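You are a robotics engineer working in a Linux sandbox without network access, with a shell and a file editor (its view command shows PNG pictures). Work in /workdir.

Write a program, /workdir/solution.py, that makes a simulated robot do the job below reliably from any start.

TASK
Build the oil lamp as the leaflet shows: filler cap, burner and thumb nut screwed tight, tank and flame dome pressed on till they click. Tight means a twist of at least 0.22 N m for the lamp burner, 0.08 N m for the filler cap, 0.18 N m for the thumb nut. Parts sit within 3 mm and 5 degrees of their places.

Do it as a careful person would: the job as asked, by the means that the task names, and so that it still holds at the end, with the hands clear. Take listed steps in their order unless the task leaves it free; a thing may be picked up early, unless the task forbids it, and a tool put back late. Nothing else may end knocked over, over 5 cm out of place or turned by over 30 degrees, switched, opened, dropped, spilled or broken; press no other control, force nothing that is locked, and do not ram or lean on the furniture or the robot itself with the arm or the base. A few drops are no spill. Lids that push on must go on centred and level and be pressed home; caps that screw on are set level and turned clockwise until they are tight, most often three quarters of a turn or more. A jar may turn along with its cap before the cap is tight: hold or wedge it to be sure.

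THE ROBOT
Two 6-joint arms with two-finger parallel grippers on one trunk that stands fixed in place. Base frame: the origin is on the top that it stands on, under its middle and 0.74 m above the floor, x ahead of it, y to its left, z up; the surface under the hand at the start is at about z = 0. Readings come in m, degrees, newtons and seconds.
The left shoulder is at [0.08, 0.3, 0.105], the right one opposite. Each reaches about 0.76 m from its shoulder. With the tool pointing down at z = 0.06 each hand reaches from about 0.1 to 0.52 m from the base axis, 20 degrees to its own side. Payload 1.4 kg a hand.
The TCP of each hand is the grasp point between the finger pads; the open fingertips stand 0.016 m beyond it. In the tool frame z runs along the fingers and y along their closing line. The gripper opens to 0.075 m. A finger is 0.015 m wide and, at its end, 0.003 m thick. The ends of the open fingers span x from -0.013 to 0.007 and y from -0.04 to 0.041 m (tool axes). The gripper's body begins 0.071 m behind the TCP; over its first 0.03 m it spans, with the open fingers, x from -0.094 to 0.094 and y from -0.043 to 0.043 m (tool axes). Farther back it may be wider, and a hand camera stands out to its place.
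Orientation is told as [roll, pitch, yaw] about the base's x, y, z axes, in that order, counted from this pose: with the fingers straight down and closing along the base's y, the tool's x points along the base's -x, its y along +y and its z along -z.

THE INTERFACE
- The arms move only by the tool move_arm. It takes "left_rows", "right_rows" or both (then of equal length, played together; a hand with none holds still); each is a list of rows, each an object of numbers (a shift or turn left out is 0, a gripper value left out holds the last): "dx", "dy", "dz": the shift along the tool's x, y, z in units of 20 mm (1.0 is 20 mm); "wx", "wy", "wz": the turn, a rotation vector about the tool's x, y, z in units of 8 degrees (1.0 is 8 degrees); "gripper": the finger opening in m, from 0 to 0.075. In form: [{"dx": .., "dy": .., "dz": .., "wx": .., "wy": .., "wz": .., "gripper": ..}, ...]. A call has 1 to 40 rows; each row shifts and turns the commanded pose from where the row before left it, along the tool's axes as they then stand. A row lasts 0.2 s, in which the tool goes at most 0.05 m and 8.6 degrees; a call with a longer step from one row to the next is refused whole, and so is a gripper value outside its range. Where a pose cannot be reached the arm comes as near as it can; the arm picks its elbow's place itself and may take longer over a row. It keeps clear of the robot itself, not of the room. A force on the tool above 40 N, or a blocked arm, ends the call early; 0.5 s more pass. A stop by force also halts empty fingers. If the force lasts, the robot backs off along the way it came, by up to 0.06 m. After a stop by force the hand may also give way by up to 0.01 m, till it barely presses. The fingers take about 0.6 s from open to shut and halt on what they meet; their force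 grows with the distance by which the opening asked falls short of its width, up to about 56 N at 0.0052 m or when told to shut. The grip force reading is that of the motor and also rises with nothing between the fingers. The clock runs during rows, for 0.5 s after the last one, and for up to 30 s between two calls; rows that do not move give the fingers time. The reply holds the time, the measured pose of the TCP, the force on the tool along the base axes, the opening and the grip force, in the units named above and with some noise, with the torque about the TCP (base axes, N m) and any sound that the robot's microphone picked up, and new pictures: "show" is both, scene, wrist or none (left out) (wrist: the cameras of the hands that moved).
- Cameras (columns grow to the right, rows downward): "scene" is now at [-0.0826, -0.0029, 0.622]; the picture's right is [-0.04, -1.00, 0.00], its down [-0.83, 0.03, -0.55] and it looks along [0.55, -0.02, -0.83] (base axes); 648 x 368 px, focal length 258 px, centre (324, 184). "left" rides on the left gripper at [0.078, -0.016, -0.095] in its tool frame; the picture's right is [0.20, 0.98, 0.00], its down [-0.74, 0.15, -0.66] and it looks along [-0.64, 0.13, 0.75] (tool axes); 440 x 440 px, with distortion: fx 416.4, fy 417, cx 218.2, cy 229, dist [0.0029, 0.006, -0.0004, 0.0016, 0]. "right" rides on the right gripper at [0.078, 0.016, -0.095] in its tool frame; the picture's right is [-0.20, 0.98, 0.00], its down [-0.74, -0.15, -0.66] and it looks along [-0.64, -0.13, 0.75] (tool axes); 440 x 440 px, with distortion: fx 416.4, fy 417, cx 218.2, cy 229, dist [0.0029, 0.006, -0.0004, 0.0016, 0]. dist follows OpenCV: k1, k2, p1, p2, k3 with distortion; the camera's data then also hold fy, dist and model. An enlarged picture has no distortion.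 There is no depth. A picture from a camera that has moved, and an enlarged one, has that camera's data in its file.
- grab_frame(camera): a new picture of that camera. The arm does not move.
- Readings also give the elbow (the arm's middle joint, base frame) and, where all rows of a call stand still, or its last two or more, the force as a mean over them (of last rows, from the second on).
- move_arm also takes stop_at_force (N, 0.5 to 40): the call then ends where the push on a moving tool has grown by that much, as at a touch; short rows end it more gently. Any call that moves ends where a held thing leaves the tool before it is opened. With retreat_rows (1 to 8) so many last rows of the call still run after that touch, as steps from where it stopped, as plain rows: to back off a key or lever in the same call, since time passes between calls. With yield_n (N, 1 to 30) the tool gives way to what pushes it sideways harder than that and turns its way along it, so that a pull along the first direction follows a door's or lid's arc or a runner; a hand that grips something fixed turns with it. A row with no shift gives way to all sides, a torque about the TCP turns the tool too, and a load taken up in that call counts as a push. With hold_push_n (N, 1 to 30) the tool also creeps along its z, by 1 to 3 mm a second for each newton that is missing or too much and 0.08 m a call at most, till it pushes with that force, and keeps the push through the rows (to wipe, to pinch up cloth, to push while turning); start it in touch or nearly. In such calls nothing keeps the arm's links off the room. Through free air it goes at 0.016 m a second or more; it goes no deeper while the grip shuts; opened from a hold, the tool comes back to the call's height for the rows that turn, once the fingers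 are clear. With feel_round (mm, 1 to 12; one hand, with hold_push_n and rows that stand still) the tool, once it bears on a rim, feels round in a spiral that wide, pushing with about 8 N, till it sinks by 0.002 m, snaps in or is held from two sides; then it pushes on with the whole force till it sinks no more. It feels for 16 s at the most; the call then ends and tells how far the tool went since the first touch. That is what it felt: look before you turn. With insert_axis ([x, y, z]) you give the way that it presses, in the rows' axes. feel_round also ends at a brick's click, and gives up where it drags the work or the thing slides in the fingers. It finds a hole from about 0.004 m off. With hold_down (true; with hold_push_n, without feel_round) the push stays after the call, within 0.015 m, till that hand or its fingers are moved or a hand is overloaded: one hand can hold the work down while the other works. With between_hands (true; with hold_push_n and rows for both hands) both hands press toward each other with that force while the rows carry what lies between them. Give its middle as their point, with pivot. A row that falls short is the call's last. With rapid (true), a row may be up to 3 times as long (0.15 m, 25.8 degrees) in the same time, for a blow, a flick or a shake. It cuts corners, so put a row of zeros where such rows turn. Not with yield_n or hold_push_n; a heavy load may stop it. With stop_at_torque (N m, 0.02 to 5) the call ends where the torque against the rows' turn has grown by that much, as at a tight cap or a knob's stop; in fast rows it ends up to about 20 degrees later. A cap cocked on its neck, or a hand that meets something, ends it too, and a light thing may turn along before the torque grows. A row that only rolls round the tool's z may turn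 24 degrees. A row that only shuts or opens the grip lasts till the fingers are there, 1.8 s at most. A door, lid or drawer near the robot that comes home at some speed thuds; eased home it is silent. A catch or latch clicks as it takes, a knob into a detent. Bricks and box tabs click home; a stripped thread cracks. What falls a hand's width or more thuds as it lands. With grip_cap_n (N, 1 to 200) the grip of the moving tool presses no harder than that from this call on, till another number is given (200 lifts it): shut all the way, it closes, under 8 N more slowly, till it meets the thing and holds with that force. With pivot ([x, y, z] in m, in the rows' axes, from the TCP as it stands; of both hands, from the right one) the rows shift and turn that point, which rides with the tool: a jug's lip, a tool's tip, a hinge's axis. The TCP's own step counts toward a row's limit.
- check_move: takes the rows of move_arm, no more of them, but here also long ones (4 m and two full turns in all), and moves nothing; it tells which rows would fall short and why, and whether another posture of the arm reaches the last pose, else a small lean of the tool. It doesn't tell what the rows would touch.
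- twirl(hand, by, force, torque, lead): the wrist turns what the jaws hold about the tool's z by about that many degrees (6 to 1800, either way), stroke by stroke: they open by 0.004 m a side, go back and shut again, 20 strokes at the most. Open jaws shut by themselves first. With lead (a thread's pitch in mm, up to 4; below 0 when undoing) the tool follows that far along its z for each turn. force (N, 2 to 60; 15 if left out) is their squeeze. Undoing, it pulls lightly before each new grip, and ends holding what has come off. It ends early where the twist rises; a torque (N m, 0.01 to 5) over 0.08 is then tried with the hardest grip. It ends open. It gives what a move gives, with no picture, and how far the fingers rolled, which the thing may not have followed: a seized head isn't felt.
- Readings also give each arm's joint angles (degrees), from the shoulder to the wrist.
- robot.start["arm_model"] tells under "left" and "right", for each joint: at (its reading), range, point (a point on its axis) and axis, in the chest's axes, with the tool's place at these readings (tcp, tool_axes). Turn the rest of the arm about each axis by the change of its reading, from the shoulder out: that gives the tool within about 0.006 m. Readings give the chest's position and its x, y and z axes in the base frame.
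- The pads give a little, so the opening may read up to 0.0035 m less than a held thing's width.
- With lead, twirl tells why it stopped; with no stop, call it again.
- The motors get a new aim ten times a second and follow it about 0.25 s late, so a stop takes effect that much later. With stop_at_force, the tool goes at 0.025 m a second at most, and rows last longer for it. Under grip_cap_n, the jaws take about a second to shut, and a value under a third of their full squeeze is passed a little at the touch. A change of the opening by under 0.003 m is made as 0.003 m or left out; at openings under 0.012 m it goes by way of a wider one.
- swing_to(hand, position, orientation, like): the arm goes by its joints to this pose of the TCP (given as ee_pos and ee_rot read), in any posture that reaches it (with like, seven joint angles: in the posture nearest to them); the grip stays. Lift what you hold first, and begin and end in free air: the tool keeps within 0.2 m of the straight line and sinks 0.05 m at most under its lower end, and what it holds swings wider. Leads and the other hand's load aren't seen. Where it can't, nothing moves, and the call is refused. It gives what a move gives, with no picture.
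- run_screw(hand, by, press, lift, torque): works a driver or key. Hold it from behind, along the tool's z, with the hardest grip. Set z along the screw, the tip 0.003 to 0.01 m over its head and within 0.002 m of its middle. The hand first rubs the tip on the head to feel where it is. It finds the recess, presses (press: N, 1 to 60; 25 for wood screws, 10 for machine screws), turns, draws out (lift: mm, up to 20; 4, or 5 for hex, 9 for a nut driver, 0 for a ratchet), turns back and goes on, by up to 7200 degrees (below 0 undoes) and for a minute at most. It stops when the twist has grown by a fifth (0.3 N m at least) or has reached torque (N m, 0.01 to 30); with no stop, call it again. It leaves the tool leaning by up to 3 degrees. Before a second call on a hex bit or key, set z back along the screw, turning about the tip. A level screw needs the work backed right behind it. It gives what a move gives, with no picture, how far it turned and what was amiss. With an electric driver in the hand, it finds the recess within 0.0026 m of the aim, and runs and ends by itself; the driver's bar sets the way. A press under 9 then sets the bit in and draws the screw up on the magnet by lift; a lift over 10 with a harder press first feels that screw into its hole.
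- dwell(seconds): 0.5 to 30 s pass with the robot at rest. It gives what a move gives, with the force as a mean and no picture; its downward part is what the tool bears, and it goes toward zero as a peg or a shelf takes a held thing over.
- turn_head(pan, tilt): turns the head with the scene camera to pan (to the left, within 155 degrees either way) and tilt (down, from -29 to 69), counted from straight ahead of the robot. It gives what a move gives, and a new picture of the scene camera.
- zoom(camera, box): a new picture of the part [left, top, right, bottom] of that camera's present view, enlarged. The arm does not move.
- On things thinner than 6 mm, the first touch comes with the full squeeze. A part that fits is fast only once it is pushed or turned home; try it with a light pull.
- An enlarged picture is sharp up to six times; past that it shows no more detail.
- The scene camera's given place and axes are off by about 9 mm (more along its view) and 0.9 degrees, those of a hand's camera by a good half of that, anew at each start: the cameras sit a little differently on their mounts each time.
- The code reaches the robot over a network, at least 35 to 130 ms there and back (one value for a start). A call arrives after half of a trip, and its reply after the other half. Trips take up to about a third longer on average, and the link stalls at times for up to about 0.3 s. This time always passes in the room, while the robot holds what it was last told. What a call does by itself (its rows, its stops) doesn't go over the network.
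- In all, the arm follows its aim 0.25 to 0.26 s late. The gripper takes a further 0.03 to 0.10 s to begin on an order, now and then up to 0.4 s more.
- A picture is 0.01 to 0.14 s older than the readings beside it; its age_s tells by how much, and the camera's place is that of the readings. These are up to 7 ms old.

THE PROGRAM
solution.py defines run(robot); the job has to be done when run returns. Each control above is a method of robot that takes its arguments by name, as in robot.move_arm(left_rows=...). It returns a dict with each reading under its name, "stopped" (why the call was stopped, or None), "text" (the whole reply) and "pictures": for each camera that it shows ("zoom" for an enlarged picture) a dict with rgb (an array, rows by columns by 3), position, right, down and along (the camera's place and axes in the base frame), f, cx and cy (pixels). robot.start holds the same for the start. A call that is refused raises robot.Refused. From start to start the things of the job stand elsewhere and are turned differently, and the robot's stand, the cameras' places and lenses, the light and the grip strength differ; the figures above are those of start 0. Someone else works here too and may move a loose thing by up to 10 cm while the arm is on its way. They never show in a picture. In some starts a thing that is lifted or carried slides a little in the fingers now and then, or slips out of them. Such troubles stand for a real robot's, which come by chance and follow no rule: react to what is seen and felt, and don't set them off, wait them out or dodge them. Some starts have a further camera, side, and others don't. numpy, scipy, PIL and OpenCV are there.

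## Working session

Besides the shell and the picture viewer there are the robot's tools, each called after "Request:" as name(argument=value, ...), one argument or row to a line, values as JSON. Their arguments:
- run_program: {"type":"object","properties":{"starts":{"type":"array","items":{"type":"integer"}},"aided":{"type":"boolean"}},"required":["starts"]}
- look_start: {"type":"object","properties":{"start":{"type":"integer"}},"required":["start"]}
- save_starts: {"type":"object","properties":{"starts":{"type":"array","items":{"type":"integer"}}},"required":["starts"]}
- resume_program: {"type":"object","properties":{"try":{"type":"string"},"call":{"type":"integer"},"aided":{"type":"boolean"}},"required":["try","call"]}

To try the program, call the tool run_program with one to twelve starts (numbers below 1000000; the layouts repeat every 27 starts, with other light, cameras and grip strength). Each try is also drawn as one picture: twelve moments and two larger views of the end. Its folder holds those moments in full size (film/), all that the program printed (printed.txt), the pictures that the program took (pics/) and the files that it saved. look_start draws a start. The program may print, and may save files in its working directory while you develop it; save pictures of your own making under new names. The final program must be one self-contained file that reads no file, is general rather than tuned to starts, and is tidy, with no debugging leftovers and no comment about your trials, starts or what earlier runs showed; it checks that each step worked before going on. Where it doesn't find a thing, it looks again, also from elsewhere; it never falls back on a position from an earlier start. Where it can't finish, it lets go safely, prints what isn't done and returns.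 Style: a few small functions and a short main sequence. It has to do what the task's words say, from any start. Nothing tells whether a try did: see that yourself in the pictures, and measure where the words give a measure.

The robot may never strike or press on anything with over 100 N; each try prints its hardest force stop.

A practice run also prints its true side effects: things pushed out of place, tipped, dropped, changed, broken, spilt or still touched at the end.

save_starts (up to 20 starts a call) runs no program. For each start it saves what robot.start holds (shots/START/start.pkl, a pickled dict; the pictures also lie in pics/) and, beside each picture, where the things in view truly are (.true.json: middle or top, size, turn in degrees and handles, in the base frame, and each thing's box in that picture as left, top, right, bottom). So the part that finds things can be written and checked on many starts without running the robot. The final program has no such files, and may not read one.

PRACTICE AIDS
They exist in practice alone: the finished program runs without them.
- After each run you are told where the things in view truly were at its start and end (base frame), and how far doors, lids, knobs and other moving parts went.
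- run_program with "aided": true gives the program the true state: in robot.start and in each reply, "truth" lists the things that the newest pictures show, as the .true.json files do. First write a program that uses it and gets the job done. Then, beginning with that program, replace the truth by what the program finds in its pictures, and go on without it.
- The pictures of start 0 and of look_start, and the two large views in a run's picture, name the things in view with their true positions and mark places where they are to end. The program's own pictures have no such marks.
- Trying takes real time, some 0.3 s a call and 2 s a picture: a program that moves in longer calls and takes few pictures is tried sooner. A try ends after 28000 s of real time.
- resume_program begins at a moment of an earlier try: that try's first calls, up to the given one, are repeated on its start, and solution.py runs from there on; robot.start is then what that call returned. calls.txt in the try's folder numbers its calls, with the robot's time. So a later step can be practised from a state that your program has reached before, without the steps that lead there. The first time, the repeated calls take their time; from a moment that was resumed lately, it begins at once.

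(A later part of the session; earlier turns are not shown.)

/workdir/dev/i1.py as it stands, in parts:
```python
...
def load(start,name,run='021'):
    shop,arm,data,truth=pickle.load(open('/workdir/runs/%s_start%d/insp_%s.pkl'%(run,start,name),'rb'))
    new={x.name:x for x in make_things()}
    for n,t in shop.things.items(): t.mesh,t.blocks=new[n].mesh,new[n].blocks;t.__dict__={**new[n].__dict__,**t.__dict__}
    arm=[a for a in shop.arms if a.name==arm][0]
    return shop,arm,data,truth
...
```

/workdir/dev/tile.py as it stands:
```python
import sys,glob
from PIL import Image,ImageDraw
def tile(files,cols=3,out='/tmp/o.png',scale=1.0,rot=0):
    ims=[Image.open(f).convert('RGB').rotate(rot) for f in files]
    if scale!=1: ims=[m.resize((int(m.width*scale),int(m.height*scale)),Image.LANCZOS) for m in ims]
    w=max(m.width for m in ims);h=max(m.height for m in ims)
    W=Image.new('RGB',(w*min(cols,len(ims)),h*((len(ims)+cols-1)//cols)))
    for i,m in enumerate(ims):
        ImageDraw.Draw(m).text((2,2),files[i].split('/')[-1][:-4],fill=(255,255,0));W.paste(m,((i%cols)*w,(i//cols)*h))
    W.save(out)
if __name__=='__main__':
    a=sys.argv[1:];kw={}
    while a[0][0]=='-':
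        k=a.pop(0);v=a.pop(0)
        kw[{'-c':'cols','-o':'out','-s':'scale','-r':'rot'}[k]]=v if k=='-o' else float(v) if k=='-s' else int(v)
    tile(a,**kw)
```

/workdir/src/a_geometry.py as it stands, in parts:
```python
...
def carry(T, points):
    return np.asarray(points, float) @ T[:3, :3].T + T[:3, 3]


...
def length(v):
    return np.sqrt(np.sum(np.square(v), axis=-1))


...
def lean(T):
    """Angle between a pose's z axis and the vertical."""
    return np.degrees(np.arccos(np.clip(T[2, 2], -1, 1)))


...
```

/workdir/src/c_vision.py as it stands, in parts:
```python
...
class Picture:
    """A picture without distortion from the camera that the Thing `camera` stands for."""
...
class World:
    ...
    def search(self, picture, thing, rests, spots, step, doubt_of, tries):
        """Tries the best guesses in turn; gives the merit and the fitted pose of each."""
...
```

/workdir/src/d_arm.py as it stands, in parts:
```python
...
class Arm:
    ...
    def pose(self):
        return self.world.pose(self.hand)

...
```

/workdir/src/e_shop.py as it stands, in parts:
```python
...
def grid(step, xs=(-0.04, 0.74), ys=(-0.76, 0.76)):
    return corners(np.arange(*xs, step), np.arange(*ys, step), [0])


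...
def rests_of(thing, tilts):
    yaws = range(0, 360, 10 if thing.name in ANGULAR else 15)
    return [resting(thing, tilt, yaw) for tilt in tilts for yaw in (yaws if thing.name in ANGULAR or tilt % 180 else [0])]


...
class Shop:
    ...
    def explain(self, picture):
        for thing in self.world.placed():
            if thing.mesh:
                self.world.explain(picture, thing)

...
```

View /tmp/a.jpg

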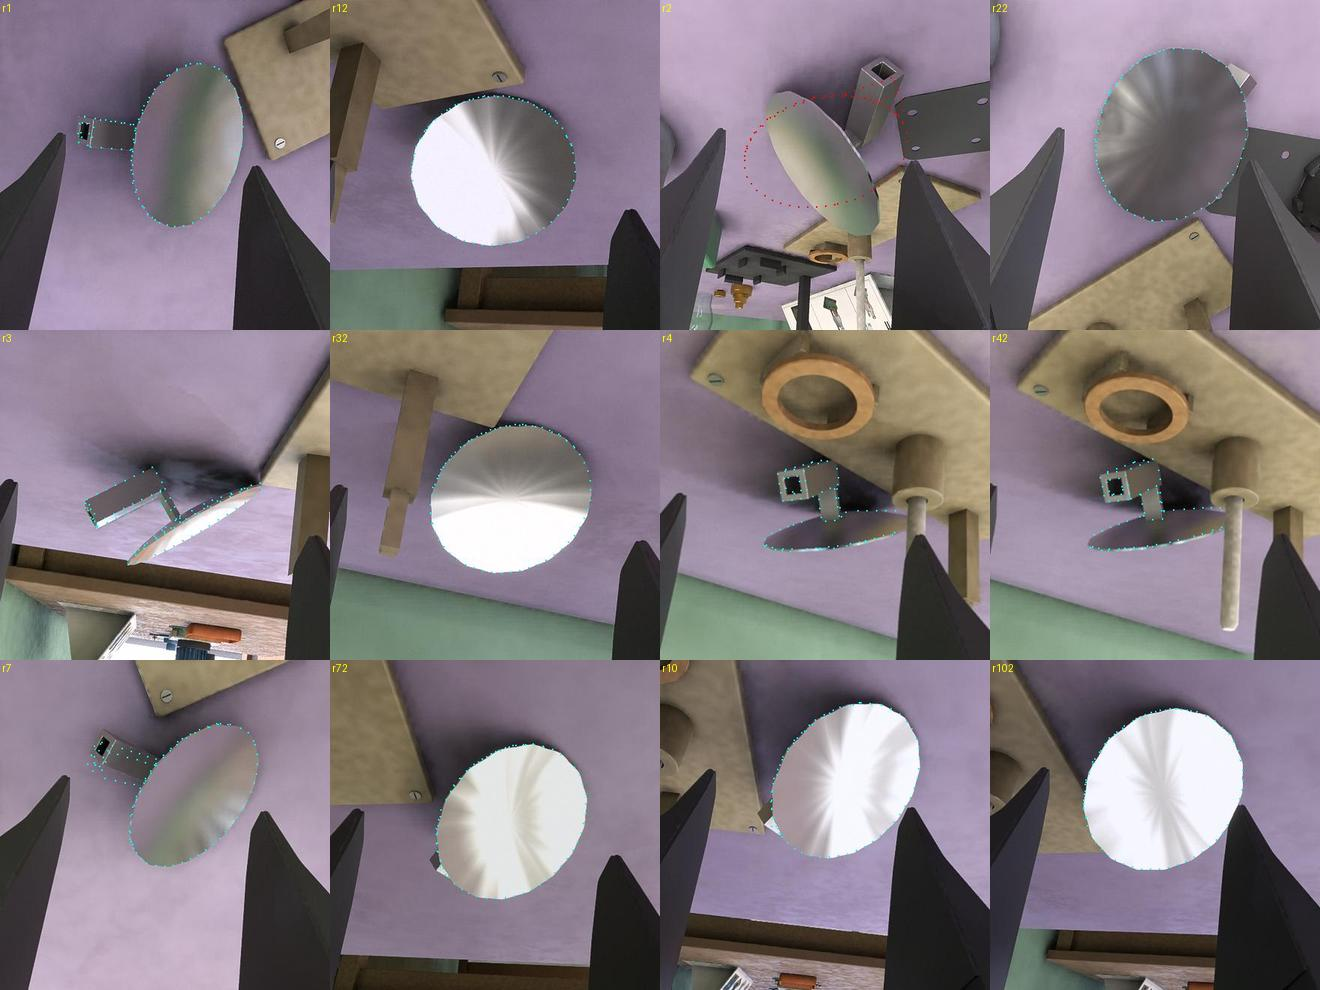

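```bash
cd /workdir; cat dev/r1.py | head -14; cat > dev/i2.py <<'E'
from i1 import *
fs=[]
for s in (4,10):
  for n in ('burner','collar','dome','nut','cap','chimney'):
    shop,arm,data,truth=load(s,n);th=shop.things[n];w=shop.world
    pic=Picture(arm.camera,data[1]);mid=carry(w.pose(th),th.mesh.centre)*(1,1,0);th.local=None
    shop.explain(pic);spots=grid(.004);spots=spots[length(spots-mid)<.08];o=[]
    for tilt in RESTS[n]:
        t=time.time();r=w.search(pic,th,rests_of(th,[tilt]),spots,.004,doubt_lying,4)
        if r: o.append('%d: %.2f L%.0f z%.0f (%.1fs)'%(tilt,r[0][0],lean(r[0][1]),1e3*carry(r[0][1],th.mesh.points)[:,2].min(),time.time()-t))
    print(s,n,*o)
    f='/tmp/r%d%s.jpg'%(s,n);Image.fromarray(data[1]['rgb']).save(f);fs.append(f)
os.system('python3 dev/tile.py -c 6 -s 0.5 -o /tmp/a.jpg '+' '.join(fs))
E
python3 dev/i2.py; rm -f trace.txt
```

```text
"""reflector search test on saved overviews"""
from har import *
from s1 import truepose
def load(run,s):
    pre,d,tr=pickle.load(open('/workdir/runs/%s_start%d/ov.pkl'%(run,s),'rb'));w=pickle.loads(pre)
    shop=Shop.__new__(Shop);shop.world=w;shop.things={t.name:w.things[t.name] for t in make_things()};shop.head=w.things['scene'];shop.top=w.things['table top'];shop.troubles=0
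    for n in make_things(): shop.things[n.name].mesh=n.mesh;shop.things[n.name].blocks=n.blocks
    S.truth=tr
    return shop,Picture(shop.head,d),d,tr
if __name__=='__main__':
  ims=[]
  for s in map(int,sys.argv[2:]):
    shop,pic,d,tr=load(sys.argv[1],s);w=shop.world
    for th in shop.things.values():
4 burner 0: 0.61 L0 z0 (0.3s) 90: 0.26 L89 z-8 (0.6s) 118: 0.25 L117 z-5 (0.6s)
4 collar 0: 0.59 L0 z0 (0.3s) 180: 0.54 L179 z-1 (0.3s)
4 dome 0: 0.84 L0 z-0 (0.3s) 90: 0.26 L94 z2 (0.5s) 180: 0.29 L168 z-5 (0.3s)
4 nut 0: 0.48 L0 z0 (0.3s) 90: 0.21 L109 z-3 (0.4s) 180: 0.34 L175 z-4 (0.3s)
4 cap 0: 0.80 L0 z0 (0.3s) 90: 0.28 L99 z-2 (0.4s) 180: 0.54 L170 z-1 (0.3s)
4 chimney 0: 0.38 L0 z0 (0.3s)
10 burner 0: 0.48 L0 z0 (0.3s) 90: 0.27 L88 z-3 (0.6s) 118: 0.28 L125 z-11 (0.6s)
10 collar 0: 0.58 L0 z0 (0.4s) 180: 0.51 L174 z-17 (0.3s)
10 dome 0: 0.63 L0 z-0 (0.4s) 90: 0.24 L108 z-9 (0.4s) 180: 0.52 L179 z-15 (0.4s)
10 nut 0: 0.68 L0 z0 (0.3s) 90: 0.30 L58 z-2 (0.4s) 180: 0.45 L178 z4 (0.3s)
10 cap 0: 0.70 L0 z0 (0.3s) 90: 0.40 L115 z-3 (0.4s) 180: 0.58 L171 z4 (0.3s)
10 chimney 0: 0.43 L0 z0 (0.3s) 180: 0.17 L175 z-3 (0.3s)
```

View /tmp/a.jpg

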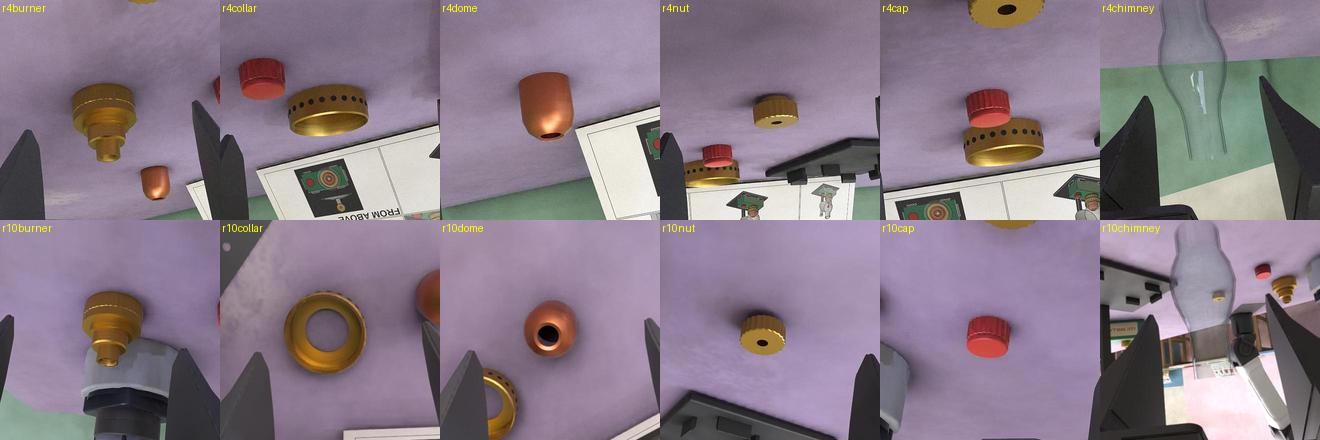

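```bash
cd /workdir; grep -v "^#" runs/020_start4/trace.txt | sed -n '22,/built tank/p' | cut -c1-175 | head -24; echo; grep -v "^#" runs/020_start0/trace.txt | grep -B5 -A5 "the stand is not where" | cut -c1-175;  grep -B12 -A3 "^!! washer" runs/020_start0/trace.txt | cut -c1-150; grep -A9 "^!! washer" runs/020_start0/trace.txt | grep survey | cut -c1-200
```

```text
  #58 look L: fingers 0.79/0.1, stand 0.46/4.6, tank 0.92/0.2, rack 0.53/1.3, wick 0.49/1.3, reflector 0.51/1.6 
> slide_on (real 143s)
> take stand right ((42, -32, 19), 180, 0, 0) (real 143s)
  #64 look R: fingers 0.59/0.1, stand 0.47/7.6, rack 0.66/2.9, washer 0.57/1.4, reflector 0.40/1.4 
  #66 look R: fingers 0.55/0.0, stand 0.47/1.4, rack 0.62/0.7, washer 0.64/0.6 
> let_go right (real 164s)
  #76 look R: fingers 0.63/0.0, stand 0.40/3.0, tank 0.93/0.4, washer 0.70/1.0 
> mount tank (real 167s)
> take tank left ((0, 0, 34), 0, 5, 0) (real 167s)
  #82 look L: fingers 0.81/0.1, tank 0.66/1.5, stand 0.86/2.4, washer 0.59/1.2, wick 0.47/0.7, reflector 0.48/0.3 
  #84 look L: fingers 0.79/0.0, tank 0.68/0.9, stand 0.82/0.6, washer 0.72/0.4, reflector 0.39/0.2 
  #95 look L: fingers 0.71/0.1, tank 0.71/0.5, stand 0.74/1.3, cap 0.73/0.3, burner 0.50/3.0 
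  #98 look L: fingers 0.76/0.1, tank 0.71/0.2, cap 0.98/0.1, burner 0.51/0.5 MISS stand
  #99 look R: fingers 0.77/0.1, tank 0.69/5.8, nut 0.55/0.4 MISS stand
!! tank: the lamp is not where it was
> recover (real 212s)
  #118 bearings scene True tank 0.82/0.8, rack 0.69/0.2, cap 0.64/0.1, washer 0.68/0.2, burner 0.63/0.1, wick 0.74/0.0, collar 0.61/0.1, dome 0.68/0.2, nut 0.51/0.2, chimney 0
  find stand True 3.3s
  survey leaflet [604,-115,140]; stand [7,-10,-1]; tank [13,-8,2] L85; rack [421,289,49]; cap [3,-10,0]; washer [13,-10,-1]; burner [6,-14,-19] L135; wick [15,-10,-1]; collar 
> unload left (real 252s)
> lay_down left (real 252s)
  #119 look L: fingers 0.79/0.1, tank 0.72/0.3 
  #122 look L: fingers 0.82/0.1, tank 0.68/0.1 
> let_go left (real 274s)

  #67 look R: fingers 0.90/0.0, chimney 0.52/3.4 
> slide_on (real 155s)
> take stand left ((42, -32, 19), 0, 20, 0) (real 155s)
  #73 look L: fingers 0.77/0.1 MISS stand
  find stand False 3.5s
!! tank: the stand is not where it was
> recover (real 171s)
  #91 bearings scene True tank 0.70/0.1, rack 0.59/0.1, cap 0.67/0.1, washer 0.63/0.1, burner 0.49/0.1, wick 0.73/0.0, collar 0.61/0.1, dome 0.64/0.2, nut 0.63/0.1, chimney 0.
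  find stand True 3.7s
  survey leaflet [611,-156,125]; stand [-2,0,0]; tank [-3,1,0]; rack [403,302,49]; cap [0,0,0]; washer [-3,2,0]; burner [-2,-1,0]; wick [-3,2,0]; collar [-3,0,-1]; dome [-1,-1
> slide_on (real 196s)
#240 t480  L n3  p [407.7 222.1  36.7] F [ 2.5 -0.5 -0. ] M [-0.04, -0.04, -0.06] g69.6/0 
#241 t482  L n1 {'grip_cap_n': 15} p [406.2 222.9  36.5] F [ 1.9 -0.1 -0.2] M [-0.01, -0.05, -0.02] g47.9/12 
#242 t484  L n5  p [401.9 223.7  57. ] F [ 0.1  0.2 -1.3] M [0.0, 0.0, -0.02] g47.9/12 
#243 t489  L n23  p [286.7   2.8 210. ] F [-0.3  1.3 -1.5] M [-0.04, -0.01, -0.02] g47.9/12 
#244 t492  L n8  p [274.8 -26.9 124.2] F [-0.6 -0.   0.7] M [0.03, -0.01, 0.03] g47.9/12 
  #245 look L: fingers 0.73/0.1, washer 0.67/2.0, stand 0.69/1.1, tank 0.58/0.6, cap 0.66/0.6, dome 0.85/1.8, chimney 0.52/0.6 
#246 t496  R n18  p [ 306.7 -217.   218.8] F [ 0.8 -0.3  0.8] M [-0.02, 0.02, -0.01] g37.0/0 
#247 t499  R n8  p [ 226.5 -189.4  122.3] F [0.1 0.  0.5] M [-0.07, -0.03, -0.06] g37.0/0 
  #248 look L: fingers 0.69/0.0, tank 0.74/0.4, washer 0.66/0.1, stand 0.63/0.1, cap 0.73/0.1 
  #249 look R: fingers 0.83/0.1, tank 0.80/3.5, washer 0.61/0.3, stand 0.48/0.3, rack 0.55/0.9, cap 0.80/0.0, wick 0.63/0.4, reflector 0.60/0.2 
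  < watch rel [ 0.8  1.  43.7] lean 0.5 yaw 105.1 sd [0.26, 0.23, 0.08]
#250 t502  L n4 {'stop_at_force': 12} p [274.  -26.  107.8] F [ 1.2 -1.9  1.1] M [-0.04, -0.02, 0.01] g31.3/0 stopped in row 4: the held thing left th
!! washer: the left arm was stopped: stopped in row 4 (left hand): the held thing left the tool; the commanded pose is now the measured one
> recover (real 508s)
#251 t503  L n1  p [274.4 -25.7 107.8] F [-0.   0.5 -0.2] M [0.02, 0.02, -0.01] g13.5/0 
#252 t504  L n1 {'grip_cap_n': 200} p [274.5 -25.6 107.8] F [ 0.  -0.1  0.1] M [-0.02, 0.02, -0.01] g28.3/0 
```

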